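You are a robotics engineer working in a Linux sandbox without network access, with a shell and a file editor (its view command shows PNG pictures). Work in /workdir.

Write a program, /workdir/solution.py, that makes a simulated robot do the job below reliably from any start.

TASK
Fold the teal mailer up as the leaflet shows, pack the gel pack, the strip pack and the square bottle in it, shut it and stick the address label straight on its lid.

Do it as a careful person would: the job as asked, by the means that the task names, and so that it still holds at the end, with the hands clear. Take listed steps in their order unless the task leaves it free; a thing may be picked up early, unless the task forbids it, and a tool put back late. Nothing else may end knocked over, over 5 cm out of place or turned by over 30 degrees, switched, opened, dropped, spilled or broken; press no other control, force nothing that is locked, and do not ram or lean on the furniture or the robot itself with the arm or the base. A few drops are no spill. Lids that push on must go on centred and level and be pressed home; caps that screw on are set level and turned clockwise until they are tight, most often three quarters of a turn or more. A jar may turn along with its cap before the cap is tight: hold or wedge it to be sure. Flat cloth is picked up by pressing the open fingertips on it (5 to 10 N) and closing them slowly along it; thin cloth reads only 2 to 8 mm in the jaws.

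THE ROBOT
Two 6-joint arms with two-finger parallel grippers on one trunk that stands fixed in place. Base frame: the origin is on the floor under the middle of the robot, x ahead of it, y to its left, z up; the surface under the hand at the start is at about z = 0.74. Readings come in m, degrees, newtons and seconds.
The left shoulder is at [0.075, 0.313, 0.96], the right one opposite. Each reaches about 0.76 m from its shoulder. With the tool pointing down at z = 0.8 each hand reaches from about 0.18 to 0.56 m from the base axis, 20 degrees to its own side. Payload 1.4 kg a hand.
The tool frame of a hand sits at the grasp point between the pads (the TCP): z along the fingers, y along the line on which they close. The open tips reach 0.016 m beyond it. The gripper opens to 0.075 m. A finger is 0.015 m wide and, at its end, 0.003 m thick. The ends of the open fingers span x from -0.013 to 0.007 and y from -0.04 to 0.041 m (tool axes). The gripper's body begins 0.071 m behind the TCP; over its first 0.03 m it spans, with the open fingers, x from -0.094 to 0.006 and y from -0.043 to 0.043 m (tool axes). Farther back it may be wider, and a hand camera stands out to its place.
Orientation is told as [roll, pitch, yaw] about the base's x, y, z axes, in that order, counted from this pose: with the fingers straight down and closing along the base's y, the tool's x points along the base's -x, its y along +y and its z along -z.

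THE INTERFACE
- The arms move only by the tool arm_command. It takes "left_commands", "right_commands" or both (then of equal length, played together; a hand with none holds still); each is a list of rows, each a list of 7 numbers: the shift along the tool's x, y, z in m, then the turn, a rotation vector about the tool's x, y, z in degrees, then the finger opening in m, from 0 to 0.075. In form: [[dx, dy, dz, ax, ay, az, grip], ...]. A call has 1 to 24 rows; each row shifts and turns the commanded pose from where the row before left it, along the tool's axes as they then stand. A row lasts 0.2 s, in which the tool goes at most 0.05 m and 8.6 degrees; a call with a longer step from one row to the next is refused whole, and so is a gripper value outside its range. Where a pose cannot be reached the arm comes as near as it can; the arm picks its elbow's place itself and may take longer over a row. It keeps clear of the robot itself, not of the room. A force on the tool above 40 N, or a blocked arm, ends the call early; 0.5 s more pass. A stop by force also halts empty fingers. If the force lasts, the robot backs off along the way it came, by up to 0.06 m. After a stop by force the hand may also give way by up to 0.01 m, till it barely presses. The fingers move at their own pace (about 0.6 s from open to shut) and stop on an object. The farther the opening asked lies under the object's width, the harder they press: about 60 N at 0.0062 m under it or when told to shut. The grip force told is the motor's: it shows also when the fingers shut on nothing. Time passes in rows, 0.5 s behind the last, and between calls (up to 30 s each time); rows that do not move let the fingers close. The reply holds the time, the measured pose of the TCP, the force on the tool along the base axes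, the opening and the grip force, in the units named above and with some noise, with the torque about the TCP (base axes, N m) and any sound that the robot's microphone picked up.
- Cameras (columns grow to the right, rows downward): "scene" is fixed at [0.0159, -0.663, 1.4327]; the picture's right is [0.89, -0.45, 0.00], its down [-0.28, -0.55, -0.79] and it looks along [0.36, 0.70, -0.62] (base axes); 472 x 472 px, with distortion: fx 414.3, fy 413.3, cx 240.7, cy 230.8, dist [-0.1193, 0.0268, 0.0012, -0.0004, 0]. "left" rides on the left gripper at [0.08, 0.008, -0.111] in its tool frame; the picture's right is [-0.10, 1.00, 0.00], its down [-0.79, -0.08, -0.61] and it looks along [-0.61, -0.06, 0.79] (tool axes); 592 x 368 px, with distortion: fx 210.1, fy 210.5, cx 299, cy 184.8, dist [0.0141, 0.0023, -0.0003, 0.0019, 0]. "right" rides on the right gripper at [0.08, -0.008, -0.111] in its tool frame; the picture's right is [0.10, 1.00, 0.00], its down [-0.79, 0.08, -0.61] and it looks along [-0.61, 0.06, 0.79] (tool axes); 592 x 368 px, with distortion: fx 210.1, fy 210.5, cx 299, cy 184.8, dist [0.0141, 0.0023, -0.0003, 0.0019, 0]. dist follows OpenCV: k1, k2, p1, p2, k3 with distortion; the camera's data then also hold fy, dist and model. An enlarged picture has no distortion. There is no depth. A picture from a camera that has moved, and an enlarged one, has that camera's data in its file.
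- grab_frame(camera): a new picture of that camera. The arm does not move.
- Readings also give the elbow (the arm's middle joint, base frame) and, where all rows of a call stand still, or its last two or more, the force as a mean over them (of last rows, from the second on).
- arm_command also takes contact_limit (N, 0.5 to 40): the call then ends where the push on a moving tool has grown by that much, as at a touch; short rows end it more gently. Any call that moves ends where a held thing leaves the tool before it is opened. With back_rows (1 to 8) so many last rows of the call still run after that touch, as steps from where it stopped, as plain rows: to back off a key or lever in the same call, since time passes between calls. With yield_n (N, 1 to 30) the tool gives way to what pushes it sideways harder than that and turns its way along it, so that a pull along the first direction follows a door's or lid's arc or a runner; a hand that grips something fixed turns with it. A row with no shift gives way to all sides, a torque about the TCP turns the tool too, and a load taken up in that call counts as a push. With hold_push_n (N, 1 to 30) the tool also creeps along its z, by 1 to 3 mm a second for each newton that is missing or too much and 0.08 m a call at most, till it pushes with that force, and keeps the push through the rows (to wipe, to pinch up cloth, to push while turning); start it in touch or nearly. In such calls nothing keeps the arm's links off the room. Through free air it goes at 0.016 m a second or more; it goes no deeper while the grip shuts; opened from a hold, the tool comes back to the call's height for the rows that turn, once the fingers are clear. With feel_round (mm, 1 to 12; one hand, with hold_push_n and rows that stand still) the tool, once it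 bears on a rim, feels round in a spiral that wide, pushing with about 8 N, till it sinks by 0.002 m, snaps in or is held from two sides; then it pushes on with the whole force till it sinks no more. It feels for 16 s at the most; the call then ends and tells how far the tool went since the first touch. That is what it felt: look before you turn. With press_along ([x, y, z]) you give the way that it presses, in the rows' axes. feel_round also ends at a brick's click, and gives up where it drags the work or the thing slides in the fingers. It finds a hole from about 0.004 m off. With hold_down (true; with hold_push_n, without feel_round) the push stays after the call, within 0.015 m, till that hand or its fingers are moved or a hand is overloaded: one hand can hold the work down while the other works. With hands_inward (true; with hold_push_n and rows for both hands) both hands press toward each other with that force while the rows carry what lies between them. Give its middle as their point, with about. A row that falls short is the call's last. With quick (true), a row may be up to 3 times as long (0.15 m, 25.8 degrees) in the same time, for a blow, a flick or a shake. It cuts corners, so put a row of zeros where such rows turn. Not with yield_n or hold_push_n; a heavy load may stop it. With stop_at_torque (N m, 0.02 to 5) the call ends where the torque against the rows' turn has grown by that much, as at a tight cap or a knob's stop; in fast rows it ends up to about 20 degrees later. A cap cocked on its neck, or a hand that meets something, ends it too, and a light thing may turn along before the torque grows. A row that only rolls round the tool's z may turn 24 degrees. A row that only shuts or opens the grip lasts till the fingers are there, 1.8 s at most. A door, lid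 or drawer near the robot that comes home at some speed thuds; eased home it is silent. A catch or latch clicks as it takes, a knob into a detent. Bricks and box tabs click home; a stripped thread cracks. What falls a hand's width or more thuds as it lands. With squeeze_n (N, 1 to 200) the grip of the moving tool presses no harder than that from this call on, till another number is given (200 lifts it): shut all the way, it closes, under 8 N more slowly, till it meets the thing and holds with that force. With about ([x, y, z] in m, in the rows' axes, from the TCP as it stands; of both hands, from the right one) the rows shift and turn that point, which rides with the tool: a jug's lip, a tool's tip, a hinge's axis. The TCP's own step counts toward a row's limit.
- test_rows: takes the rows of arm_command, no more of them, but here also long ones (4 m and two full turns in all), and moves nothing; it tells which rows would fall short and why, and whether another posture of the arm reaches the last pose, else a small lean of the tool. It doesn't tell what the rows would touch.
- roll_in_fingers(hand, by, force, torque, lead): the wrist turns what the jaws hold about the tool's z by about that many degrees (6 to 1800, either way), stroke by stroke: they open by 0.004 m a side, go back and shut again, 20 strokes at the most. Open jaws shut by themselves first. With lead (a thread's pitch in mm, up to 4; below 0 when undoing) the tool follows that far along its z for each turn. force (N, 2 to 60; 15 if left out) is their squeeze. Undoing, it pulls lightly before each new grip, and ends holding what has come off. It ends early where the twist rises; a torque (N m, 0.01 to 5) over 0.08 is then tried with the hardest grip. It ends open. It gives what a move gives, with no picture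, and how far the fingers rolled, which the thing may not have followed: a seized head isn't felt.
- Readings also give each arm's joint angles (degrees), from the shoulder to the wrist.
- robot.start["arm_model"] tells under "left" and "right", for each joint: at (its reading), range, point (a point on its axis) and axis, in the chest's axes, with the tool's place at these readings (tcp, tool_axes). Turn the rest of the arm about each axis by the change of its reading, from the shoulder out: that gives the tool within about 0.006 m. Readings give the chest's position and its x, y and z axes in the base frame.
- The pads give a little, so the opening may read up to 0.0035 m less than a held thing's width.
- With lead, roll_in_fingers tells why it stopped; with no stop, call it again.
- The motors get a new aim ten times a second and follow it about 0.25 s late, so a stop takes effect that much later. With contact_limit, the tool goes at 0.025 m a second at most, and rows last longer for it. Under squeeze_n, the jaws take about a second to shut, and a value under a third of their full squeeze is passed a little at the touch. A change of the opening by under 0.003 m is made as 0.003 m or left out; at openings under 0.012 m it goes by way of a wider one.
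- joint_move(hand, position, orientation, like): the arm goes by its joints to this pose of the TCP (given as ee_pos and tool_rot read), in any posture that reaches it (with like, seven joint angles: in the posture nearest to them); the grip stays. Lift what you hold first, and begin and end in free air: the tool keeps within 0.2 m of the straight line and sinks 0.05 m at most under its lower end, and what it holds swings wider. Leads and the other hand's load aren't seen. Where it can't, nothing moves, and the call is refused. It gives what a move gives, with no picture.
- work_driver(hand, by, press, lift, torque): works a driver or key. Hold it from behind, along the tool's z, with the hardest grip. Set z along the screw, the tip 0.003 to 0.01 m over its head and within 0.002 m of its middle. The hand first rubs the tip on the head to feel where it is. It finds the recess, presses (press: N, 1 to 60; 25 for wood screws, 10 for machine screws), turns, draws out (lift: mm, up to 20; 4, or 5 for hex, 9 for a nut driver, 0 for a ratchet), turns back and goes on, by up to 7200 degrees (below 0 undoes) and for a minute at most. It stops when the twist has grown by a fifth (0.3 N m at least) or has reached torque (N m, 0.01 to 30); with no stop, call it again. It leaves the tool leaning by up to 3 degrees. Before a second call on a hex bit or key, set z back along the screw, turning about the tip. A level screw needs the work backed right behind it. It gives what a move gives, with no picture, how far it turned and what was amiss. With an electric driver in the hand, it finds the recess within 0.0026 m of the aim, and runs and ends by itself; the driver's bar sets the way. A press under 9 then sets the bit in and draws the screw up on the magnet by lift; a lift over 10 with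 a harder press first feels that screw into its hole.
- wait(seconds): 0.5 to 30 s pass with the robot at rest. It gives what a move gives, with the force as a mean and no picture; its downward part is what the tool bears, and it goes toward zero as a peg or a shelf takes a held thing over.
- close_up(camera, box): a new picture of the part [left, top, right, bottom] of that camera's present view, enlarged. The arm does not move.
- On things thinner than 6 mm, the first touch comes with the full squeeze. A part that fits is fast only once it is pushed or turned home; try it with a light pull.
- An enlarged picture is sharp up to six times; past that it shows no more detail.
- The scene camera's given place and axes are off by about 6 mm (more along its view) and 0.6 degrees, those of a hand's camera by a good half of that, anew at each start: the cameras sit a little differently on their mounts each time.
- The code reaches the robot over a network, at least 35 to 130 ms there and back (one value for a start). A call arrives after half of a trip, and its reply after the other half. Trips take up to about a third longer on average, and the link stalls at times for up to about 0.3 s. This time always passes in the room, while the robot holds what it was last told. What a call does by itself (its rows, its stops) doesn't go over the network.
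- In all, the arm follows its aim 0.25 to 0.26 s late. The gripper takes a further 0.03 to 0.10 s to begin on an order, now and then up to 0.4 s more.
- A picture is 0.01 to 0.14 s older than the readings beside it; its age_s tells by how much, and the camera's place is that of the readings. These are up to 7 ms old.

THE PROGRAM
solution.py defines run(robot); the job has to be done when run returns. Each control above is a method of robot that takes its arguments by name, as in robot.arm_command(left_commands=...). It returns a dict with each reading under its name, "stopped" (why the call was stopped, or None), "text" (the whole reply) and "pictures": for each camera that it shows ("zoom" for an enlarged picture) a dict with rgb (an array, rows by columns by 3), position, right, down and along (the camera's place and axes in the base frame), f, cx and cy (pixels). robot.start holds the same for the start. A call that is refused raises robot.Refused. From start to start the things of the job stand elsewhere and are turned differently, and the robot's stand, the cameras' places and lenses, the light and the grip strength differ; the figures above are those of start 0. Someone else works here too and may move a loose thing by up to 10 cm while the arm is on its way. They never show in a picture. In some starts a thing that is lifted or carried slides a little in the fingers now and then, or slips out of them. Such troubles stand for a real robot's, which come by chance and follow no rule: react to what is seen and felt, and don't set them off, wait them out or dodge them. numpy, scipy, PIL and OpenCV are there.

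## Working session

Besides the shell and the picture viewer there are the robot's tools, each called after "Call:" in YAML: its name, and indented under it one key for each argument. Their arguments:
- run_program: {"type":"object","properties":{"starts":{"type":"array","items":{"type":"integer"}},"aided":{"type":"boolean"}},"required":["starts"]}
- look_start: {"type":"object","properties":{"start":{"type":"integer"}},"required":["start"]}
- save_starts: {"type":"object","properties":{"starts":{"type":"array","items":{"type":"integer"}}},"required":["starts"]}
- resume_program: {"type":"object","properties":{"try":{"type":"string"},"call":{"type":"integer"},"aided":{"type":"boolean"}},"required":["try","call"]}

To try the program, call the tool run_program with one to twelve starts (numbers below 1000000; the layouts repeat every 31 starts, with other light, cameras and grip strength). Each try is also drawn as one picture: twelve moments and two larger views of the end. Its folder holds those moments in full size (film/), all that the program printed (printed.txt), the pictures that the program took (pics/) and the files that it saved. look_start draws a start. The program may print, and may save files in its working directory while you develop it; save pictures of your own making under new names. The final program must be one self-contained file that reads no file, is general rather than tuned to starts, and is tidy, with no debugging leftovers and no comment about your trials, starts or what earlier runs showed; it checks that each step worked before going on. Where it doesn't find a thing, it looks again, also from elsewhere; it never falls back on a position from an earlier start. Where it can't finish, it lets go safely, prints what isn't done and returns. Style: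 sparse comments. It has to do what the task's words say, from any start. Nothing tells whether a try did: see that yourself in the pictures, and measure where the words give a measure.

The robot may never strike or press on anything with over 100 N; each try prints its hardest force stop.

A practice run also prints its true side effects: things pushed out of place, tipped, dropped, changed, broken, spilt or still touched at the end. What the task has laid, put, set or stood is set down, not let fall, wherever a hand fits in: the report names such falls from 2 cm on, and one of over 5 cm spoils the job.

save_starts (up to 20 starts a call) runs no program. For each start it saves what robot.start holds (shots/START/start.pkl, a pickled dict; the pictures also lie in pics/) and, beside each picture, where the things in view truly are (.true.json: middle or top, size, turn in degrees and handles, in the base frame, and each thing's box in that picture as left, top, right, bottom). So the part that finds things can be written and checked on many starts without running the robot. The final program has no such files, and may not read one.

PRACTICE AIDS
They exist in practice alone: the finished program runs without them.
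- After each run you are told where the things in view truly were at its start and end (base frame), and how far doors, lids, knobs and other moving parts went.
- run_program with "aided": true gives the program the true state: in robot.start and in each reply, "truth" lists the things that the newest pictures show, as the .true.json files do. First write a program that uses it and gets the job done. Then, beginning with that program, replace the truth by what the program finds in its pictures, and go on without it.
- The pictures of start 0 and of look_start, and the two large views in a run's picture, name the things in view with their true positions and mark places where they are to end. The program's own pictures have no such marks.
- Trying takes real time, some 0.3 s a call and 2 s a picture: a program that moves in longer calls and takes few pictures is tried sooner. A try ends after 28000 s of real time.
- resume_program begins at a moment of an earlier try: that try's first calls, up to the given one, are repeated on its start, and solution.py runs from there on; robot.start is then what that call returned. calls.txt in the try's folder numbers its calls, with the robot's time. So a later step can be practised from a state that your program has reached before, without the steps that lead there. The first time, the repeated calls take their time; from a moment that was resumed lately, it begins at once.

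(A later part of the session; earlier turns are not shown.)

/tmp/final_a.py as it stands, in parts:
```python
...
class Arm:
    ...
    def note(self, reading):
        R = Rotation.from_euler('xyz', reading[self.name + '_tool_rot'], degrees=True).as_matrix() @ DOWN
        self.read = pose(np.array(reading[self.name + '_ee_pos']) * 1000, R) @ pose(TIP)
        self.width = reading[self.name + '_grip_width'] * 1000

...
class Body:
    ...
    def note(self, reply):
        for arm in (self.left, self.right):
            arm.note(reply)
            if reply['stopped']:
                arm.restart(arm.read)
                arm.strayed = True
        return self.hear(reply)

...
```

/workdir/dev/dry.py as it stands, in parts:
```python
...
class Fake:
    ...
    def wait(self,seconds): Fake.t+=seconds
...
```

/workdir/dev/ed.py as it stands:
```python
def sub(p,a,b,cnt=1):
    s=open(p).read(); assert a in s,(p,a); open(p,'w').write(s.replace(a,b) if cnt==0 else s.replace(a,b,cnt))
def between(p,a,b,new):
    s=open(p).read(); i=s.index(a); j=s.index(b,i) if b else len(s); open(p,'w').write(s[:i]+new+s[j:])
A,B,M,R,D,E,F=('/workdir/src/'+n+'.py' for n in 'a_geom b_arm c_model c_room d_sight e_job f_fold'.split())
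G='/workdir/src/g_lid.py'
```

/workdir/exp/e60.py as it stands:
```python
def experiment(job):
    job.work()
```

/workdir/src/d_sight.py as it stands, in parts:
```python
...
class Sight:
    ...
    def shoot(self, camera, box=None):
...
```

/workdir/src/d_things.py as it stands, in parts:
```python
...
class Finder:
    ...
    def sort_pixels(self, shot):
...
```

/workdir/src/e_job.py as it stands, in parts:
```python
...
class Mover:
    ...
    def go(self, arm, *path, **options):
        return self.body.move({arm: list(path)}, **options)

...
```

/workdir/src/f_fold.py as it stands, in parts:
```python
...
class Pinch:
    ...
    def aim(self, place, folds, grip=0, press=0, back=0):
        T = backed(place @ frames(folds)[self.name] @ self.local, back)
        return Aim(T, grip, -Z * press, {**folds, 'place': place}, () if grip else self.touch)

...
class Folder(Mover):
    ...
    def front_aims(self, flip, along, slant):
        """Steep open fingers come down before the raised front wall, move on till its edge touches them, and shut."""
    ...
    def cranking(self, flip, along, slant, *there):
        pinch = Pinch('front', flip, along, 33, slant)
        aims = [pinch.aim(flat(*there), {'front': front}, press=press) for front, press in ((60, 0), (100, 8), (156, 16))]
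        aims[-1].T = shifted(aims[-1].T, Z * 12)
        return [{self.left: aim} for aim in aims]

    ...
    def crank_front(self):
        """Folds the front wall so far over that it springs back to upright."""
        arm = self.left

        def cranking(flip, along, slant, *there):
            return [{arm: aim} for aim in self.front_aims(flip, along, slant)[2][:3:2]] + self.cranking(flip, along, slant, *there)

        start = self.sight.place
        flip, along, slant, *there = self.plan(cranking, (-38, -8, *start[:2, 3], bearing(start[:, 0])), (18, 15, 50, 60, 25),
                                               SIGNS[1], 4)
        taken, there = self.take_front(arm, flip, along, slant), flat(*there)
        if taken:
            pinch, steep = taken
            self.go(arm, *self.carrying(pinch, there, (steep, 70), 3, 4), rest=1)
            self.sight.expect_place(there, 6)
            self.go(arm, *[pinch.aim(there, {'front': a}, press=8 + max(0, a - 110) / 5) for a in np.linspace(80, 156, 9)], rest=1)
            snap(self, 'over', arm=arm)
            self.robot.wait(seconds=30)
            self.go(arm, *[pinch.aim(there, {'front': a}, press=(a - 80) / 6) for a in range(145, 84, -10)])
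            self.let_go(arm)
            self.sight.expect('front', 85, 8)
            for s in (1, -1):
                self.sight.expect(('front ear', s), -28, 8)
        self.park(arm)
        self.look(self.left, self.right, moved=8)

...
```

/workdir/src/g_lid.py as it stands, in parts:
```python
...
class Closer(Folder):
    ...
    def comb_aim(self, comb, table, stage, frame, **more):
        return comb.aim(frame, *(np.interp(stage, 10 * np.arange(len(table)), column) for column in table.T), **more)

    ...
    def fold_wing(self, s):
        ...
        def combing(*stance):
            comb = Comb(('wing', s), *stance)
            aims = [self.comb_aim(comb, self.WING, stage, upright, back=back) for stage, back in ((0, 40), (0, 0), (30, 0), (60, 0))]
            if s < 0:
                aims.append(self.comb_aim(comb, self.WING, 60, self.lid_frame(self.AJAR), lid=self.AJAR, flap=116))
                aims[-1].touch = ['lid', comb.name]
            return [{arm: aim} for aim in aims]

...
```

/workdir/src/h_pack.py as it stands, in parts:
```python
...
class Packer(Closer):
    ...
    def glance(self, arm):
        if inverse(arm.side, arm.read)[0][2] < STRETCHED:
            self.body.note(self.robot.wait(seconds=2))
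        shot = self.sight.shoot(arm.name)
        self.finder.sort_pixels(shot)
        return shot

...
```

```bash
cd /workdir; cat > /tmp/e.py <<'E'
exec(open('/workdir/dev/ed.py').read())
F_='/workdir/src/f_fold.py'; G_='/workdir/src/g_lid.py'; H='/workdir/src/h_pack.py'
sub(F_,"""            return [{arm: aim} for aim in self.front_aims(flip, along, slant)[2][:3:2]] + self.cranking(flip, along, slant, *there)
""","""            taking = [{arm: aim} for aim in self.front_aims(flip, along, slant)[2][:3:2]]
            return taking + self.cranking(flip, along, slant, *there)
""")
sub(F_,"""            self.go(arm, *[pinch.aim(there, {'front': a}, press=8 + max(0, a - 110) / 5) for a in np.linspace(80, 156, 9)], rest=1)
""","""            over = [pinch.aim(there, {'front': a}, press=8 + max(0, a - 110) / 5) for a in np.linspace(80, 156, 9)]
            self.go(arm, *over, rest=1)
""")
sub(G_,"""            aims = [self.comb_aim(comb, self.WING, stage, upright, back=back) for stage, back in ((0, 40), (0, 0), (30, 0), (60, 0))]
""","""            aims = [self.comb_aim(comb, self.WING, stage, upright, back=back)
                    for stage, back in ((0, 40), (0, 0), (30, 0), (60, 0))]
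""")
sub(H,"self.body.note(self.robot.wait(seconds=2))","self.robot.wait(seconds=2)")
sub(H,"        shot = self.sight.shoot(arm.name)\n        self.finder.sort_pixels(shot)\n        return shot","        shot = self.sight.shoot(arm.name)\n        self.finder.sort_pixels(shot)\n        return shot")
sub(H,"self.robot.wait(seconds=2)","self.body.note(self.robot.wait(seconds=2))")
E
python3 /tmp/e.py; cat dev/dry.py | head -40; cat src/f_fold.py
```

```text
"""dry.py exp/eN.py state.pkl : runs an experiment with a perfect fake robot"""
import sys,time,traceback
exec(open('/workdir/dev/lib.py').read())
job=offline(sys.argv[2]) if sys.argv[2].endswith("pkl") else layout(int(sys.argv[2])) if sys.argv[2].isdigit() else blank(*eval(sys.argv[2]))
class Fake:
    start=job.robot.start; Refused=RuntimeError; t=0; truth={}; n=0; last=start
    def arm_command(self,**k): Fake.t+=.6+.2*len(k.get('left_commands') or k.get('right_commands')); return dict(stopped=None,text='')
    def wait(self,seconds): Fake.t+=seconds
    def joint_move(self,**k): return dict(stopped=None,text='')
    def grab_frame(self,camera): return self.start
    def close_up(self,camera,box): return dict(pictures=dict(zoom=self.start['pictures'][camera]))
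SPY=job.robot=job.body.robot=job.sight.robot=Fake()
WIDTH=[4]
Packer.spot=lambda s,n:True
Packer.shows_inside=lambda s,n:True
Packer.holds=lambda s,n:s.left.grip<8
Packer.slid_in_hand=lambda s,n,f:0
Labeller.box_in=lambda s,shot:(s.sight.place,1)
_la=[85]
Labeller.lid_angle=lambda s,shots:_la.pop(0) if _la else 95
Labeller.label_in=lambda s,shots,T,spread:(T,apply(T,drooping(LABEL_CORNERS,12*(spread[6]>2),0)))
_find=Mover.find
Mover.find=lambda s,n,shots,near=None:True
def _sort(s,shot): shot.kinds={'white':shot.card>2}; shot.masked=shot.card*0
Finder.sort_pixels=_sort
_pry=Folder.pry_front
def _p(s,*a):
    WIDTH[0]=70; _pry(s,*a); WIDTH[0]=4
Folder.pry_front=_p
def _note(self,r):
    self.clicks+=1
    for a in (self.left,self.right): a.read=a.wanted; a.width=a.grip if a.grip>8 else WIDTH[0]
    return r
Body.note=_note
Sight.fit=lambda self,*a,**k:1
Shot.overlap=lambda self,place,folds:-abs(folds["front"]-52)+(folds.get(("outer",1),0)+folds.get(("outer",-1),0))/1000
_move=Body.move
def _mv(self,paths,*aa,**k):
    if '-v' in sys.argv:
        n=max(map(len,paths.values()))
# ---------------------------------------------------------------- folding

def family(name):
    """A panel and all that hangs on it."""
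    return [name] + [n for child in CREASES if PANELS[child][0] == name for n in family(child)]


def side_parts(s):
    return family(('outer', s)) + [('front ear', s), ('back ear', s)]


class Pinch:
    """Where the fingertips hold a panel: this far along its crease and from it, slanting toward the crease's end."""

    def __init__(self, name, flip, along, radius, slant):
        _, at, out, _ = PANELS[name]
        side = abs(np.cross(out, Z))
        z = -out * cos(slant) - side * sin(slant)
        self.name, self.flip, self.along, self.radius, self.slant = name, flip, along, radius, slant
        double = name[0] == 'outer'
        self.local = pose(at + side * along + out * radius + double * 3.3 * Z, np.c_[np.cross(flip * Z, z), flip * Z, z])
        self.touch = side_parts(name[1]) if double else family(name)

    def aim(self, place, folds, grip=0, press=0, back=0):
        T = backed(place @ frames(folds)[self.name] @ self.local, back)
        return Aim(T, grip, -Z * press, {**folds, 'place': place}, () if grip else self.touch)

    def seen(self, sight, T):
        """The pinch that a hand at T really has."""
        parent, at, out, _ = PANELS[self.name]
        side = abs(np.cross(out, Z))
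        T = inv(sight.place @ frames(sight.folds)[parent]) @ T
        p = T[:3, 3] - at
        return Pinch(self.name, self.flip, p @ side, np.hypot(p @ out, p[2]), -np.degrees(np.arcsin(T[:3, 2] @ side)))


def tipped(place, angle):
    """The mailer tipped up about its front crease."""
    return place @ about(vec(0, -54, 0), X * angle)


class Folder(Mover):
    EAR_STANCES = {-1: (28, 0, 160, 0, 150), 1: (38, 0, 180, 0, 145)}
    # The inner fingertip's x and z, the hand's roll and opening, and the folds of the outer wall and the rest.
    ROLL = np.array([(234, 12, 38, 0, 0, 0), (194, 11, 42, 0, 11, 12), (188, 30, 42, 0, 20, 16), (164, 50, 36, 0, 35, 25),
                     (130, 70, 32, 42, 58, 25), (98, 81, 29, 68, 88, 20), (73, 78, 26, 66, 90, 60),
                     (52, 68, 20, 62, 90, 85), (54, 48, 12, 55, 90, 110), (62, 30, 4, 44, 90, 135),
                     (70, 19, 0, 35, 90, 150), (87, 38, 0, 16, 90, 178)], float)
    ROLL_AGAIN = np.vstack([ROLL[:4], [(130, 84, 38, 75, 50, 115), (95, 84, 38, 75, 60, 115), (66, 82, 38, 62, 80, 115),
                                       (57, 76, 34, 53, 90, 115), (57, 50, 16, 46, 90, 120)], ROLL[9:]])
    grip, misfit = None, np.eye(4)

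    def arm_at(self, s):
        return self.right if s > 0 else self.left

    def covering(self, shots):
        """The place, roughly, at which the mailer best covers the teal in the pictures."""
        place, folds = self.sight.place, self.sight.folds
        offset = climb(lambda d: sum(shot.overlap(place @ flat(*d * (6, 6, 3), 0), folds) for shot in shots), 3, (4, 2, 1))
        return place @ flat(*offset * (6, 6, 3), 0)

    def look(self, *arms, moved=0):
        """Fits the mailer to new pictures; searches for it where it doesn't lie as expected."""
        sight, best = self.sight, (-1,)
        if moved:
            sight.expect_place(sight.place, moved)
        before = sight.x.copy(), sight.P.copy()
        for _ in range(3):
            shots = [sight.zoom('scene', np.vstack(list(self.card({}).values())), 8 + moved / 2)]
            shots += [sight.shoot(arm.name) for arm in arms]
            share = sight.fit(shots, [r for r in (30, 24, 18) if r < 2 * moved] + [14, 10, 6, 4, 3])
            best = max(best, (share, sight.x.copy(), sight.P.copy()), key=lambda fit: fit[0])
            place = self.covering(shots)
            change = inv(sight.place) @ place
            log('look', share, change[:2, 3], err(self))
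            if np.linalg.norm([*change[:2, 3], 2 * bearing(change[:, 0])]) < (17.9 if share > 0.4 else 5):
                break
            sight.keep(*before)
            sight.expect_place(place, 12)
            moved = max(moved, 12)
        sight.keep(*best[1:])
        return best[0]

    def let_go(self, arm, width=36, back=45):
        self.go(arm, Aim(arm.goal, arm.grip), Aim(arm.goal, width), rest=2)
        self.go(arm, in_reach(arm, backed(arm.goal, back)))

    def follow(self, arm, aim_at, stops, effort, most):
        """Goes through the stops against a crease, each time with as much more effort as the last step lacked.

        The aims' pushes are those for each newton of effort along the way.
        """
        for stop in stops:
            aim = aim_at(stop)
            ahead = unit((aim.T - aim_at(stop - 1).T)[:3, 3])
            aim.push *= effort
            self.go(arm, aim, speed=90)
            lag = (arm.goal - arm.at)[:3, 3] @ ahead
            effort = float(np.clip(effort + 0.9 * arm.stiffness(ahead) * lag, 0.5, most))
            if stop == stops[-1]: log('follow', stop, lag, effort, state(self, arm))
        return effort

    def steer(self, arm, aim_at, stops, effort, most, sure=True):
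        """Goes through the stops against a crease, with as much push as it takes to get to each.

        The aims' pushes give the way in which the effort is expected.
        """
        aside = np.zeros(3)
        for stop in stops:
            for attempt in range(7):
                aim = aim_at(stop)
                ahead = unit(aim.push)
                aim.push = ahead * effort + aside
                self.go(arm, aim, speed=70)
                lag = (aim_at(stop).T - arm.at)[:3, 3]
                more, behind = 0.8 * arm.push_for(lag), lag @ ahead
                effort = float(np.clip(effort + more @ ahead + 0.3 * attempt * (behind > 3), 0, most))
                aside += more - ahead * (more @ ahead)
                aside *= min(1, most / 2 / (np.linalg.norm(aside) + 1e-9))
                if behind < 3.5 and np.linalg.norm(lag - behind * ahead) < 4:
                    break
            log('steer', stop, attempt, self.sight.place[:3, :3].T @ lag, effort, self.sight.place[:3, :3].T @ aside)
            if behind > 7 and sure:
                raise Failure('a crease does not give')
            aside /= 2
        return effort

    def pry_pose(self, flip, x, pitch, roll, shift=0, rise=0):
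        """Open fingers, one tip at the front wall's edge and one on the floor; a roll below 0 lifts the second."""
        R = turn(X * -roll) @ turn(Y * pitch) @ turn(Z * 90 * (1 - flip)) @ DOWN
        across = turn(X * -roll) @ Y * 37.5
        edge = vec(x, shift - 111.3, rise)
        return self.sight.place @ pose(edge + (across if roll < -2.3 else vec(0, 75, 3) - across), R)

    def pry_front(self, clear=245):
        """Catches the front wall's edge with one fingertip and levers it up about the other, which holds the floor down."""
        def prying(side, flip, half, x, pitch, roll):
            return [{self.arm_at(side): Aim(self.pry_pose(flip, half * x, pitch, *where), 75, -Z * press, touch=family('front'))}
                    for where, press in (((-8, -10, 35), 0), ((0,), 20), ((roll,), 20))]

        side, flip, half, x, pitch, most = self.plan(prying, (45, 0, 28), (22, 22, 8), SIGNS[3])
        arm = self.arm_at(side)

        def at(*where):
            return self.pry_pose(flip, half * x, pitch, *where)

        def pressing(roll, grip, drive=6, press=25, share=1.0):
            T = about(apply(level, Y * flip * 37.5), self.way(-X) * (roll + 2.3)) @ level
            return Aim(T, grip, self.way((0, drive, -press)), twist=np.cross(T[:3, 1] * flip * 39, -Z * press * share))

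        self.travel(arm, Aim(at(-8, -10, 35), 75), rest=1)
        self.look(arm, moved=6)
        self.go(arm, at(-8, -10, 10), Aim(at(-8, -10), 75, -Z * 2), Aim(at(-8, 7), 75, self.way((0, 1, -2))), speed=30, rest=1)
        cramped = clear - apply(self.sight.place, Y * -111)[0]
        if cramped > 15:
            self.go(arm, Aim(at(-8, cramped + 10), 75, self.way((0, 1, -2))), at(-8, cramped, 40), speed=40)
            self.sight.expect_place(self.sight.place @ pose(Y * (cramped + 8)), 1)
            return self.look(arm, moved=16)
        shift = (arm.at - at(-8))[:3, 3] @ self.way(Y)
        self.go(arm, Aim(at(-2.3, shift), 75, self.way((0, 1.5, -16))), speed=30, rest=2)
        level, reached = arm.at, 0
        self.go(arm, pressing(-2.3, 75, share=0.9), rest=1)
        self.go(arm, pressing(-2.3, 0, share=0.9), rest=3, squeeze_n=11)
        for roll, press in ((3, 25), (8, 24), (14, 22), (20, 22), (most, 22)):
            if self.go(arm, pressing(roll, 0, press=press), spin=20, again=0)['stopped'] or arm.width < 50:
                break
            reached = roll
        log('pry', reached, arm.width)
        self.go(arm, Aim(pressing(reached, 0).T, 75, -Z * 12), rest=3, squeeze_n=200)
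        self.go(arm, pressing(reached, 0).T, at(0, -5, 45))
        front = self.sight.folds['front']
        self.sight.expect('front', max(front, 0.5 * (front + 1.2 * reached - 8)), 5)
        self.sight.expect_place(self.sight.place @ pose(Y * max(0, shift)), 1)
        self.look(arm, moved=8)

    def front_aims(self, flip, along, slant):
        """Steep open fingers come down before the raised front wall, move on till its edge touches them, and shut."""
        place, front = self.sight.place, self.sight.folds['front']
        steep = max(front, min(front + 35, 65))
        depth = min(27, (57.3 * sin(front) - 5 * cos(steep) - 6 * abs(sin(slant))) / sin(steep))
        pinch = Pinch('front', flip, along, 57.3 - depth, slant)
        shut = shifted(pinch.aim(place, {'front': steep}).T,
                       57.3 * self.way((0, cos(steep) - cos(front), sin(front) - sin(steep))))
        wide = shifted(shut, 17 * self.way((0, sin(steep), cos(steep))))
        before = shifted(wide, self.way(-Y) * 12)
        return pinch, steep, [Aim(T, grip, touch=family('front')) for T, grip in (
            (backed(before, 45), 38), (before, 38), (shifted(wide, self.way(Y) * 3), 38), (shut, 0))]

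    def take_front(self, arm, *stance):
        pinch, steep, aims = self.front_aims(*stance)
        self.travel(arm, aims[0])
        self.go(arm, *aims[1:], speed=50, rest=3)
        self.go(arm, pinch.aim(self.sight.place, {'front': steep}, press=6), speed=50, rest=2)
        log('front taken', steep, pinch.radius, arm.width)
        if not 1 < arm.width < 4.5:
            self.let_go(arm)
            return None
        return pinch, steep

    def carrying(self, pinch, there, angles, press, count):
        """Aims that slide the mailer to a place while the front wall's fold goes from one angle to another."""
        return [pinch.aim(blend(self.sight.place, there, t), {'front': np.interp(t, (0, 1), angles)}, press=press)
                for t in np.linspace(0, 1, count)]

    def cranking(self, flip, along, slant, *there):
        pinch = Pinch('front', flip, along, 33, slant)
        aims = [pinch.aim(flat(*there), {'front': front}, press=press) for front, press in ((60, 0), (100, 8), (156, 16))]
        aims[-1].T = shifted(aims[-1].T, Z * 12)
        return [{self.left: aim} for aim in aims]

    def bring_front(self, goal):
        """Takes the front wall with either hand, bends it up and slides the mailer toward this place."""
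        def bringing(side, flip, half, along, slant, *there):
            pinch, steep, aims = self.front_aims(flip, half * along, slant)
            aims = aims[:3:2] + self.carrying(pinch, flat(*there), (steep, 90), 7, 4) + [pinch.aim(flat(*there), {'front': 62})]
            return [{self.arm_at(side): aim} for aim in aims]

        side, flip, half, along, slant, *there = self.plan(bringing, (42, 0, *goal), (20, 25, 60, 120, 70), SIGNS[3], 4)
        arm, there = self.arm_at(side), flat(*there)
        taken = self.take_front(arm, flip, half * along, slant)
        if taken:
            pinch, steep = taken
            self.go(arm, *self.carrying(pinch, there, (steep, 90), 7, 9), speed=100, rest=1)
            self.go(arm, *[pinch.aim(there, {'front': a}, press=4) for a in (75, 62)])
            self.let_go(arm)
            self.sight.expect_place(there, 6)
            self.sight.expect('front', 50, 8)
        self.park(arm)
        self.look(self.left, self.right, moved=14)

    def crank_front(self):
        """Folds the front wall so far over that it springs back to upright."""
        arm = self.left

        def cranking(flip, along, slant, *there):
            taking = [{arm: aim} for aim in self.front_aims(flip, along, slant)[2][:3:2]]
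            return taking + self.cranking(flip, along, slant, *there)

        start = self.sight.place
        flip, along, slant, *there = self.plan(cranking, (-38, -8, *start[:2, 3], bearing(start[:, 0])), (18, 15, 50, 60, 25),
                                               SIGNS[1], 4)
        taken, there = self.take_front(arm, flip, along, slant), flat(*there)
        if taken:
            pinch, steep = taken
            self.go(arm, *self.carrying(pinch, there, (steep, 70), 3, 4), rest=1)
            self.sight.expect_place(there, 6)
            over = [pinch.aim(there, {'front': a}, press=8 + max(0, a - 110) / 5) for a in np.linspace(80, 156, 9)]
< truncated lines 288-384 >
...rip = self.sight.place, self.grip.seen(self.sight, left.at)
        log('pinch', self.grip.along, self.grip.radius, self.grip.slant)
        effort = self.follow(left, folding, (76, 88, 95), effort, 9)
        self.follow(left, lambda angle: folding(angle, True), (95,), effort, 6)
        snap(self, 'held', ('scene',), arm=left)
        self.sight.expect('back', 92, 5)
        self.go(right, Aim(right.goal, 0), backed(right.goal, 70))
        self.park(right)
        most = max(angle for angle in range(110, 142, 2) if angle == 110 or left.room(folding(angle).T) > 2)
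        self.follow(left, lambda angle: folding(angle, True), [*np.linspace(107, most, 4), most], effort, 7)
        snap(self, 'over', ('scene',), arm=left)
        self.robot.wait(seconds=20)
        self.go(left, *[self.grip.aim(place, {'back': angle}, press=8) for angle in range(most - 10, 94, -10)],
                self.grip.aim(place, {'back': 90}, press=8), rest=1)
        self.sight.expect('back', 85, 7)
        self.sight.expect('lid', 4, 7)
        self.look(right, moved=12)
        self.grip = self.grip.seen(self.sight, left.at)
        log('pinch', self.grip.along, self.grip.radius, self.grip.slant)

    def fold_back(self):
        for _ in range(3):
            self.lift_to_lid()
            if self.grip:
                break
            self.park(self.left)
            self.park(self.right)
            self.look(self.left, self.right, moved=14)
        else:
            raise Failure('the lid cannot be taken')
        for back in (40, 80, 80):
            self.crank_back(back)
            if self.sight.folds['back'] > 80 and self.sight.folds['lid'] < 11:
                return
        if self.sight.folds['back'] < 70:
            raise Failure('the back wall does not stay up')

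    def holding(self, place, press=12, lift=0, back=90):
        """The hand that holds the lid or a finished side wall presses the mailer on the table."""
        folds = {'back': back, 'lid': 0} if self.grip.name == 'lid' else {self.grip.name: 90}
        aim = self.grip.aim(shifted(place @ self.misfit, Z * lift), folds)
        aim.push, aim.holds_on = -press * place[:3, :3] @ (0, cos(back), sin(back)), True
        return aim

    def ear_aim(self, place, s, t, angle, lean, yaw, toward, last_yaw, last_toward):
        wall, share = 'back' if t > 0 else 'front', np.clip(angle / 160, 0, 1)
        spoke, ahead = (vec(cos(a), -t * sin(a), 0) for a in (angle, angle + 90))
        leaning = about(vec(0, t * 54, HALF), X * t * (self.sight.folds[wall] - 90))
        p = vec(95, t * 54, 22) + (36 + max(0, -angle) / 4) * spoke - 7 * ahead
        p[1] = apply(leaning, p)[1]
        T = place @ sided(s, hand(p, yaw + share * (last_yaw - yaw), lean, toward + share * (last_toward - toward)))
        name = wall + ' ear', s
        return Aim(T, 0, place[:3, :3] @ (ahead * (s, 1, 1)), {name: max(-28, angle)}, (name, wall) if angle > -40 else ())

    def ear_scenes(self, place, s, t, *stance):
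        aims = [self.ear_aim(place, s, t, angle, *stance) for angle in (-52, 30, 100, 155)]
        return [{self.arm_at(s): aim} for aim in [Aim(backed(aims[0].T, 45), 0, folds=aims[0].folds)] + aims]

    def fold_ear(self, s, t, leaning):
        """Sweeps an ear inward with the shut fingers; they jam if the mailer gives way, and then begin again."""
        arm, name = self.arm_at(s), ('back ear' if t > 0 else 'front ear', s)

        def sweeping(*stance):
            return self.ear_scenes(self.sight.place, s, t, *stance)

        def aim_at(angle):
            return self.ear_aim(self.sight.place, s, t, angle, *stance)

        for _ in range(4):
            stance = self.plan(sweeping, self.EAR_STANCES[t], (14, 40, 40, 40, 40))
            above, behind = (scene[arm] for scene in sweeping(*stance)[:2])
            self.travel(arm, above, Aim(behind.T, 0))
            self.follow(arm, aim_at, (-10, 25, 60, 95, 125, 150, 150), 1, 5)
            jammed = arm.lag > 14
            self.robot.wait(seconds=5)
            back = [aim_at(angle).T for angle in (125, 95, 65, 30)[:3 + jammed]]
            self.go(arm, *back, backed(back[-1], 50))
            self.sight.expect(name, *(50, 20) if jammed else (85, 10))
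            keep_shots(self, 'ear', [self.sight.shoot(arm.name)]); log('ear', s, t, ang(name))
            if not jammed:
                return
            self.steady(self.arm_at(-s), leaning, 3)
        raise Failure('an ear does not fold in')

    def right_front(self, s):
        """Pushes the front wall upright, so that its ear lies low enough for the side wall to close over it."""
        arm, place = self.arm_at(s), self.sight.place

        def pushing(x, yaw, lean, toward):
            return [{arm: Aim(place @ sided(s, hand((x, y, z), yaw, lean, toward)), 0, self.way((0, push, 0)), touch=touch)}
                    for y, z, push, touch in ((-80, 85, 0, ()), (-80, 38, 0, ()), (-57, 38, 2, ('front', ('front ear', s))))]

        above, before, pushed = (scene[arm] for scene in self.plan_scenes(pushing, (70, 0, 15, 130), (20, 40, 15, 50)))
        self.travel(arm, above, before)
        self.go(arm, pushed, speed=60, rest=3)
        self.go(arm, before, above)
        self.sight.expect('front', 90, 4)

    def side_aim(self, place, s, stage, y, pitch, table=ROLL):
        x, z, roll, grip, outer, rest = (np.interp(stage, 10 * np.arange(len(table)), column) for column in table.T)
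        R = turn(Y * roll) @ turn(X * pitch * min(1, stage / 40)) @ turn(Z * 90) @ DOWN
        T = place @ sided(s, pose(vec(x, y, z) + turn(Y * roll) @ X * grip / 2, R))
        push = vec(-s, 0, 0) if stage < 65 else vec(-s / 2, 0, -1) if stage < 75 else -Z
        return Aim(T, grip, place[:3, :3] @ push, {('outer', s): outer, ('top', s): rest / 2, ('inner', s): rest / 2},
                   side_parts(s))

    def side_scenes(self, place, s, *stance):
        return [{self.arm_at(s): self.side_aim(place, s, stage, *stance)} for stage in (0, 40, 70, 110)]

    def raise_strip(self, s, stance):
        """One hand lifts the mailer and sets its side strip down on the other's fingers, which raise it."""
        arm, holder, by_lid = self.arm_at(s), self.arm_at(-s), self.grip.name == 'lid'

        def aim_at(stage):
            return self.side_aim(self.sight.place, s, stage, *stance)

        for lift in (55, 70, 85):
            place = self.sight.place
            self.travel(arm, Aim(shifted(aim_at(0).T, Z * 30), 0), aim_at(0).T)
            self.go(holder, self.holding(place @ about(X * -98 * s, Y * -6 * s * by_lid), 0, lift + 15 * by_lid), rest=1)
            self.go(arm, aim_at(10).T, speed=80)
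            snap(self, 'lifted', (arm.name,), arm=arm)
            self.go(holder, self.holding(place, 0), self.holding(place))
            for name, angle in aim_at(10).folds.items():
                self.sight.expect(name, angle, 4)
            self.steady(holder)
            snap(self, 'under', (arm.name,), arm=arm)
            effort = self.follow(arm, aim_at, (20, 30, 40), 1.5, 8)
            shot = self.sight.shoot(arm.name)
            lying, raised = (shot.overlap(self.sight.place, {**self.sight.folds, **aim_at(stage).folds}) for stage in (0, 40))
            log('strip', lying, raised, ang(('outer', s)))
            if raised > lying:
                return effort
            self.go(arm, aim_at(30).T, Aim(shifted(aim_at(0).T, Z * 40), 0))
            for name in aim_at(0).folds:
                self.sight.expect(name, 0, 2)
            self.steady(holder)
        raise Failure('a side strip does not come up')

    def roll_side(self, s):
        arm, place, table = self.arm_at(s), self.sight.place, self.ROLL

        def rolling(*stance):
            return self.side_scenes(place, s, *stance)

        def aim_at(stage):
            return self.side_aim(self.sight.place, s, stage, *stance, table)

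        stance = self.plan(rolling, (0, 30), (12, 15))
        effort = self.raise_strip(s, stance)
        for _ in range(3):
            effort = self.steer(arm, aim_at, (50, 60, 70), effort, 10, sure=False)
            if arm.lag < 9:
                self.follow(arm, aim_at, (80, 90, 100), min(effort, 4), 4)
            snap(self, 'rolled', (arm.name,), arm=arm)
            if arm.lag < 12 and self.latch_side(arm, s, stance[1]):
                return
            table, effort = self.ROLL_AGAIN, 2
            self.go(arm, Aim(arm.at, 50), Aim(shifted(arm.at, Z * (TABLE + 95 - arm.at[2, 3])), 50), squeeze_n=200)
            self.go(arm, Aim(shifted(aim_at(40).T, Z * 45), 75), Aim(aim_at(40).T, 75))
            for name in aim_at(40).folds:
                self.sight.expect(name, 50, 12)
            self.steady(self.arm_at(-s))
        raise Failure('a side wall does not click home')

    def straddling(self, s, pitch, grip, roll=0, press=0, z=13):
        """The fingers astride a side wall; rolled about its top, the inner tip pushes the inner wall outward."""
        upright = pose((99.8 - min(grip, 24) / 2, 0, z), turn(X * pitch) @ turn(Z * 90) @ DOWN)
        T = self.sight.place @ sided(s, about(vec(99.8, 0, 59.5), Y * -roll) @ upright)
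        return Aim(T, grip, -Z * press, {('outer', s): 90, ('top', s): 82, ('inner', s): 98}, side_parts(s))

    def latch_side(self, arm, s, pitch):
        """Eases the inner wall's tabs over the floor, so slowly that they drop into their slots, and presses them home."""
        clicks = self.body.clicks
        self.go(arm, self.straddling(s, pitch, 35, z=15))
        self.go(arm, *[self.straddling(s, pitch, grip, press=-3) for grip in (31, 27, 23, 19, 14)], rest=2)
        tab(self, arm, s, 'narrow')
        for roll, press in ((13, 3), (15, 5), (17, 3), (15, 8)):
            self.go(arm, self.straddling(s, pitch, 14, 7), spin=8)
            self.go(arm, self.straddling(s, pitch, 14, roll, press), spin=2.2, rest=2)
            tab(self, arm, s, f'roll{roll}')
            self.go(arm, self.straddling(s, pitch, 14, roll / 2, 7), self.straddling(s, pitch, 14), spin=4)
            tab(self, arm, s, 'back')
            if self.body.clicks > clicks:
                break
        self.go(arm, Aim(arm.at, 36), rest=1)
        x = abs(apply(inv(self.sight.place), arm.at[:3, 3])[0]) - 2
        top = self.sight.place @ sided(s, pose((x, 0, 62), turn(X * pitch) @ turn(Z * 90) @ DOWN))
        self.go(arm, Aim(shifted(top, Z * 20), 36), Aim(shifted(top, Z * 20), 0), rest=3)
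        self.go(arm, shifted(top, Z * 5), top, speed=25)
        for push in (5, 10, 15):
            if arm.at[2, 3] > TABLE + 50:
                self.go(arm, Aim(top, 0, -Z * push), rest=2)
        self.go(arm, top, shifted(top, Z * 20))
        tab(self, arm, s, 'pressed')
        return self.body.clicks > clicks

    def take_side(self, s):
        arm, place = self.arm_at(s), self.sight.place

        def taking(along, slant):
            pinch = Pinch(('outer', s), 1, along, 32, slant)
            return [{arm: pinch.aim(place, {('outer', s): 90}, 36, back=back)} for back in (45, 0)]

        along, slant = self.plan(taking, (-5, -25), (15, 20))
        self.travel(arm, *[scene[arm] for scene in taking(along, slant)])
        self.grip, self.misfit = Pinch(('outer', s), 1, along, 32, slant), np.eye(4)
        self.go(arm, self.holding(place, 0), self.holding(place, 0), rest=2)
        self.go(arm, self.holding(place))
        snap(self, 'taken', (arm.name,), arm=arm)

    def carry(self, holder, place, back=90, rounds=1):
        start = self.sight.place
        change = inv(start) @ place
        if np.linalg.norm(change[:2, 3]) > 8 or abs(bearing(change[:, 0])) > 3:
            self.go(holder, *[self.holding(blend(start, place, t), 0, 6) for t in np.linspace(0, 1, 6)], rest=1)
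            self.go(holder, self.holding(place, 2), self.holding(place))
            self.sight.expect_place(place, 8)
        self.steady(holder, back, rounds)

    def steady(self, holder, back=90, rounds=5):
        """Looks how the held mailer stands, and takes the kink out of back wall and lid."""
        by_lid, kink = self.grip.name == 'lid', 5
        for left in range(rounds, 0, -1):
            held = self.sight.place @ self.misfit
            self.go(holder, self.holding(self.sight.place, back=back), rest=1)
            self.sight.expect('back', back - np.clip(kink / 2, -3, 10) * by_lid, 7 if by_lid else 2)
            self.sight.expect('lid', 4, 7)
            self.look(self.other(holder), moved=7)
            self.misfit = inv(self.sight.place) @ held
            if not by_lid:
                return
            # The lid is not always in view; the hand that holds it tells its place too.
            felt = (inv(self.sight.place) @ holder.at - self.grip.aim(np.eye(4), {'back': back, 'lid': 0}).T)[1, 3]
            kink = 0.7 * felt + 0.3 * 58 * (cos(self.sight.folds['back']) - cos(back))
            log('kink', felt, kink, ang('back'))
            self.sight.expect('back', back - kink, 3)
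            if -4 < kink < 2.5 or left == 1:
                return
            self.misfit = self.misfit @ pose(-Y * np.clip(kink, -10, 15))

    def fold_side(self, s):
        arm, holder = self.arm_at(s), self.arm_at(-s)
        leaning = 80 if self.grip.name == 'lid' else 90

        def tucking(*there):
            return [{**scene, holder: self.holding(flat(*there), back=leaning)} for t in (-1, 1)
                    for scene in self.ear_scenes(flat(*there), s, t, *self.EAR_STANCES[t])[1::3]]

        def rolling(pitch, *there):
            return [{**scene, holder: self.holding(flat(*there))} for scene in self.side_scenes(flat(*there), s, 0, pitch)[::3]]

        there = self.plan(tucking, (max(self.edge + 85, 360), -10 * s, -90 + 15 * s), (50, 140, 25))
        self.carry(holder, flat(*there), leaning, 3)
        self.fold_ear(s, -1, leaning)
        self.steady(holder, leaning, 3)
        self.fold_ear(s, 1, leaning)
        self.steady(holder, rounds=2)
        self.right_front(s)
        save(self, f'ears{s}')
        there = self.plan(rolling, (30, *there), (15, 60, 160, 25))[1:]
        if np.linalg.norm(there[:2] - self.sight.place[:2, 3]) > 25:
            self.park(arm)
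        self.carry(holder, flat(*there), rounds=3)
        self.roll_side(s)
        for name in side_parts(s):
            self.sight.expect(name, 90, 1)
        self.sight.expect('front', 88, 2)

    def fold_sides(self):
        self.fold_side(1)
        self.take_side(1)
        self.let_go(self.left, 40, 85)
        self.park(self.left)
        save(self, 'right')
        self.fold_side(-1)
        self.sight.expect('front', 90, 1)
        self.park(self.left)

    def set_tray(self, place):
        """The right hand, which holds a side wall, sets the mailer in a place and leaves it."""
        self.carry(self.right, place)
        self.let_go(self.right, 30, 50)
        self.park(self.right)
        self.look(self.left, self.right, moved=6)
```

```bash
cd /workdir; cat src/g_lid.py src/c_model.py
```

```text
# ---------------------------------------------------------------- the lid

class Comb:
    """A hand that comes over a crease: one fingertip folds the panel toward the other, which stays behind the lid."""

    def __init__(self, name, flip, along, slant):
        self.name, self.flip, self.along, self.slant = name, flip, along, slant

    def aim(self, frame, angle, radius, tilt, width, back=0, **folds):
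        _, at, out, _ = PANELS[self.name]
        side = abs(np.cross(out, Z))
        inward, closing = Z * cos(angle) - out * sin(angle), Z * cos(tilt) + out * sin(tilt)
        z = (Z * sin(tilt) - out * cos(tilt)) * cos(self.slant) - side * sin(self.slant)
        tip = at + side * self.along + radius * (out * cos(angle) + Z * sin(angle)) - HALF * inward
        tip = tip - closing * (width / 2 + 3 * (inward @ closing > 0))
        T = frame @ pose(tip, np.c_[np.cross(self.flip * closing, z), self.flip * closing, z])
        return Aim(backed(T, back), width, frame[:3, :3] @ inward, {**folds, self.name: max(0, angle)},
                   family('lid') if angle > -10 else ())


class Closer(Folder):
    # The fold, the fingertip's distance from the crease, the hand's tilt and its opening.
    WING = np.array([(-25, 35, 15, 14), (5, 33, 15, 14), (45, 31, 12, 30), (90, 30, 5, 50), (125, 30, 0, 44),
                     (155, 31, 0, 27), (176, 31, 0, 7)], float)
    FLAP = np.array([(-22, 45, 15, 24), (5, 44, 15, 24), (45, 42, 15, 44), (85, 38, 25, 58), (113, 35, 35, 50)], float)
    AJAR, CORNER = 18, 38

    def lid_frame(self, angle):
        return self.sight.place @ frames({'back': self.sight.folds['back'], 'lid': angle})['lid']

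    def hold_lid(self, arm, frame, inset, widths):
        """Checks the pinch on the lid and presses the mailer down with it; from now on the hand tells where the lid is."""
        if not widths[0] < arm.width < widths[1]:
            raise Failure('the fingers have missed the lid')
        frame = frame @ pose(Z * (apply(inv(frame), arm.at[:3, 3])[2] - HALF - inset))
        self.anchor = arm.name, inv(arm.at) @ frame
        self.go(arm, Aim(arm.at, 0, -Z * 12), rest=1)

    def held_lid(self):
        """Renews the mailer's place and the lid's fold from the hand that holds the lid."""
        name, offset = self.anchor
        T = getattr(self, name).at
        normal, (x, _, z) = (T @ offset)[:3, 2], inv(offset)[:3, 3]
        angle, yaw = np.degrees(np.arcsin(-normal[2])), bearing(normal) + 90
        on_lid = T[:3, 3] - normal * (z - HALF)
        across = 54 - (on_lid[2] - TABLE - 58 - HALF) * np.tan(np.radians(angle))
        self.sight.expect_place(flat(*(on_lid - turn(Z * yaw) @ (x, across, 0))[:2], yaw), 4)
        self.sight.expect('back', 90, 1)
        self.sight.expect('lid', angle, 3)
        return self.lid_frame(angle)

    def comb_aim(self, comb, table, stage, frame, **more):
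        return comb.aim(frame, *(np.interp(stage, 10 * np.arange(len(table)), column) for column in table.T), **more)

    def take_lid(self, arm):
        s, place = arm.side, self.sight.place

        def taking(flip, along, slant):
            pinch = Pinch('lid', flip, -s * along, 86, -s * slant)
            return [{arm: pinch.aim(place, {'back': self.sight.folds['back'], 'lid': 0}, 40, back=back)} for back in (75, 0)]

        before, there = (scene[arm] for scene in self.plan_scenes(taking, (55, 35), (20, 25), SIGNS[1]))
        self.travel(arm, before, there)
        self.go(arm, Aim(there.T, 0), rest=3)
        self.hold_lid(arm, self.lid_frame(0), 0, (1, 4.5))

    def fold_wing(self, s):
        """Folds a wing flat on the lid and keeps both pinched."""
        arm, upright = self.arm_at(s), self.held_lid()

        def combing(*stance):
            comb = Comb(('wing', s), *stance)
            aims = [self.comb_aim(comb, self.WING, stage, upright, back=back)
                    for stage, back in ((0, 40), (0, 0), (30, 0), (60, 0))]
            if s < 0:
                aims.append(self.comb_aim(comb, self.WING, 60, self.lid_frame(self.AJAR), lid=self.AJAR, flap=116))
                aims[-1].touch = ['lid', comb.name]
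            return [{arm: aim} for aim in aims]

        def aim_at(stage):
            return self.comb_aim(comb, self.WING, stage, self.held_lid())

        stance = self.plan(combing, (162, 35), (12, 20), SIGNS[1])
        comb = Comb(('wing', s), *stance)
        self.travel(arm, combing(*stance)[0][arm], aim_at(0).T)
        effort = 3
        for stages in ((12, 16), (20, 25, 30), (40, 50)):
            effort = self.steer(arm, aim_at, stages, effort, 7)
            snap(self, f'wing{stages[-1]}', (arm.name,), arm=arm)
        self.go(arm, Aim(arm.goal, 0), Aim(aim_at(60).T, 0), rest=3)
        snap(self, 'squeezed', (arm.name,), arm=arm)
        self.sight.expect(('wing', s), 172, 3)
        self.hold_lid(arm, self.held_lid(), 2, (3.5, 11))
        self.held_lid()
        log(err(self))

    def leave_wing(self, s):
        arm = self.arm_at(s)
        self.go(arm, Aim(arm.at, 0), Aim(arm.at, 24), rest=2)
        ahead = self.way((0, -1, 0))
        self.go(arm, Aim(shifted(backed(arm.goal, 15), ahead * 12), 50), Aim(shifted(backed(arm.goal, 50), ahead * 20), 70),
                Aim(shifted(backed(arm.goal, 95), ahead * 20), 70), speed=80)
        self.sight.expect(('wing', s), 101, 5)
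        snap(self, 'wing', (arm.name,), arm=arm)

    def corner_aim(self, comb, lid):
        """The corner of lid and flap, held between the fingertips and pushed toward the table."""
        aim = comb.aim(self.lid_frame(lid), *self.FLAP[-1, :3], self.CORNER, lid=lid)
        slope = np.clip(lid - 30, 0, 20)
        aim.push = self.way((0, sin(slope), -cos(slope)))
        return aim

    def fold_flap(self):
        arm, holder = self.right, self.left
        grasp = inv(self.held_lid()) @ holder.at
        self.go(holder, *[Aim(self.lid_frame(a) @ grasp, 0, -Z * 12) for a in (self.AJAR / 2, self.AJAR)], speed=60, rest=1)
        ajar = self.held_lid()
        snap(self, 'ajar', ('right',), arm=self.left)

        def aim_at(stage):
            return self.comb_aim(comb, self.FLAP, stage, self.held_lid())

        def combing(*stance):
            comb = Comb('flap', *stance)
            aims = [self.comb_aim(comb, self.FLAP, k, ajar, back=back) for k, back in ((0, 20), (0, 0), (40, 0))]
            return [{arm: aim} for aim in aims] + [{arm: self.corner_aim(comb, 68), holder: Aim(self.rest_pose(holder), 0)}]

        stance = self.plan(combing, (20, 15), (25, 25), SIGNS[1])
        comb = Comb('flap', *stance)
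        self.travel(arm, combing(*stance)[0][arm], aim_at(0).T)
        effort = 6
        for stages in ((12, 16), (20, 25), (30, 35), (40,)):
            effort = self.steer(arm, aim_at, stages, effort, 11)
            snap(self, f'flap{stages[-1]}', (arm.name,), arm=arm)
            log(err(self))
        self.sight.expect('flap', 112, 4)
        corner = self.corner_aim(comb, self.sight.folds['lid'])
        self.go(arm, Aim(corner.T, corner.grip, arm.push), speed=20, rest=2)
        self.go(arm, Aim(corner.T, corner.grip, corner.push * 6))
        snap(self, 'corner', (arm.name,), arm=arm)
        return comb

    def shut(self, comb):
        arm = self.right
        effort = 5
        for lid in (25, 31, 38, 45, 51, 56, 61, 65):
            aim, inward = self.corner_aim(comb, lid), self.way((0, sin(lid), -cos(lid)))
            # The fingers follow the corner, should it slide out between them.
            self.go(arm, Aim(shifted(aim.T, inward * 3), self.CORNER - 6, aim.push * effort), speed=90, squeeze_n=10)
            effort = np.clip(effort + 0.25 * (aim.T - arm.at)[:3, 3] @ self.way((0, -cos(lid), -sin(lid))), 3, 7.5 - lid / 25)
            snap(self, f'lid{lid}', ('left',), arm=arm); log('effort', effort)
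        save(self, 'tucked')
        start = self.corner_aim(comb, 69)
        for lid, lean, width, push in ((69, 17, 58, 4), (72, 34, 75, 4), (81, 34, 75, 5), (90, 34, 75, 6), (90, 34, 75, 10)):
            R = turn(self.way(-X) * lean) @ start.T[:3, :3]
            tip = apply(self.lid_frame(lid), (comb.along, 183, -1))
            self.go(arm, Aim(pose(tip + R[:, 1] * comb.flip * width / 2, R), width, -Z * push), speed=50, rest=1,
                    squeeze_n=200)
            snap(self, f'down{lid}', ('left',), arm=arm)
        self.robot.wait(seconds=10)
        self.go(arm, shifted(arm.goal, Z * 60), rest=3)
        for name in family('lid'):
            self.sight.expect(name, 90, 1)
        snap(self, 'free', ('scene', 'left'), arm=arm)

    def close(self):
        self.look(self.left, self.right, moved=6)
        self.take_side(1)
        self.set_tray(flat(max(self.edge + 50, 390), 0, -90))
        save(self, 'square')
        self.take_lid(self.left)
        self.fold_wing(1)
        self.let_go(self.left, 40, 75)
        self.fold_wing(-1)
        self.leave_wing(1)
        save(self, 'wings')
        comb = self.fold_flap()
        self.leave_wing(-1)
        self.shut(comb)
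        self.park(self.right)
        self.park(self.left)
# ---------------------------------------------------------------- the mailer
# Its frame: origin under the middle of the floor, x to the right, y toward the lid.

HALF = 1.5


def mirrored(half):
    return half + [(-x, y) for x, y in half[::-1]]


def die_cut():
    """name -> (parent, point on the crease, outward direction, outline) in the flat blank."""
    ear = [(95, 56.8), (139.5, 56.8), (143.3, 61), (143.3, 93), (119, 107.3), (95, 109)]
    wing = [(87, 114.3), (92, 114.7), (100, 117.3), (110, 124.5), (120, 135), (128.5, 146.5), (135, 157),
            (135, 191.7), (87, 208.8)]
    flap = [(81.8, 216), (81.8, 246), (80, 254.5), (75.4, 260.7), (69.2, 265), (61, 267)]
    panels = {'floor': (None, (0, 0), (0, 0), mirrored([(98.3, -54), (98.3, 54)])),
              'front': ('floor', (0, -54), (0, -1), mirrored([(95, -111.3), (95, -54)])),
              'back': ('floor', (0, 54), (0, 1), mirrored([(95, 54), (95, 112)])),
              'lid': ('back', (0, 112), (0, 1), mirrored([(87, 112), (87, 216)])),
              'flap': ('lid', (0, 216), (0, 1), mirrored(flap))}
    for s in (1, -1):
        parts = {'front ear': ('front', 95, [(x, -y) for x, y in ear[::-1]]),
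                 'back ear': ('back', 95, ear),
                 'wing': ('lid', 87, wing),
                 'outer': ('floor', 98.3, [(98.3, -55), (156.3, -55), (156.3, 55), (98.3, 55)]),
                 'top': (('outer', s), 156.3, [(156.3, -51), (163, -50.7), (163, 50.7), (156.3, 51)]),
                 'inner': (('top', s), 163, [(163, -50.7), (218.1, -48.4), (218.1, 48.4), (163, 50.7)])}
        for name, (parent, at, outline) in parts.items():
            panels[name, s] = parent, (s * at, 0), (s, 0), [(s * x, y) for x, y in outline[::s]]
    return {name: (parent, vec(*at, HALF), vec(*out, 0), np.array([(*p, HALF) for p in outline]))
            for name, (parent, at, out, outline) in panels.items()}


PANELS = die_cut()
NAMES = list(PANELS)
CREASES = NAMES[1:]


def frames(angles):
    """Where the folds take each panel, in the mailer's frame."""
    out = {'floor': np.eye(4)}
    for name in CREASES:
        parent, at, outward, _ = PANELS[name]
        out[name] = out[parent] @ about(at, vec(outward[1], -outward[0], 0) * angles.get(name, 0))
    return out


def cut_edges(step=4.0):
    """Points along the cut edges: panel index, place and outward direction."""
    found = []
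    for k, (name, (_, _, _, outline)) in enumerate(PANELS.items()):
        for a, b in zip(outline, np.roll(outline, -1, 0)):
            n, d = int(np.linalg.norm(b - a) / step), unit(b - a)
            out = vec(d[1], -d[0], 0)
            for t in (np.arange(n) + 0.5) / max(n, 1):
                p = a + t * (b - a)
                joined = any(cv2.pointPolygonTest(o[3][:, :2].astype('f4'), tuple((p + out / 2)[:2]), False) >= 0
                             for o in PANELS.values())
                notch, tab = name == 'front' and abs(p[0]) < 12, abs(p[0]) > 218 and 16 < abs(p[1]) < 40
                if not (joined or notch or tab):
                    found.append((k, p, out))
    for s in (1, -1):
        for t in (1, -1):
            for y in (21, 26, 31, 36):
                found += [(0, vec(s * 88.8, t * y, HALF), s * X), (0, vec(s * 93.6, t * y, HALF), -s * X)]
            found += [(0, vec(s * 91.2, t * 16.8, HALF), t * Y), (0, vec(s * 91.2, t * 39.6, HALF), -t * Y)]
    for a in (30, 60, 90, 120, 150):
        found.append((1, vec(10.4 * cos(a), 10.4 * sin(a) - 111.3, HALF), -vec(cos(a), sin(a), 0)))
    return [np.array(column) for column in zip(*found)]


EDGE_PANEL, EDGE_AT, EDGE_OUT = cut_edges()
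```

```bash
cd /workdir; (python3 dev/dry.py exp/e60.py 19 | tail -4 | cut -c1-200) & (python3 dev/dry.py exp/e60.py 25 | tail -4 | cut -c1-200); wait; python3 dev/final.py; cp solution.py /tmp/final_b.py; grep -n "SPY\|truth\|pickle\|open(" solution.py
```

```text
miss [0. 0. 0.] 0.0 
done [0. 0.] 0.0 
The mailer is folded, packed, shut and labelled.
robot time 792 cpu 20.3
miss [0. 0. 0.] -0.0 
done [-0.  0.] -0.0 
The mailer is folded, packed, shut and labelled.
robot time 802 cpu 24.9
2672 lines; longest 130 ; over 130: 0
```

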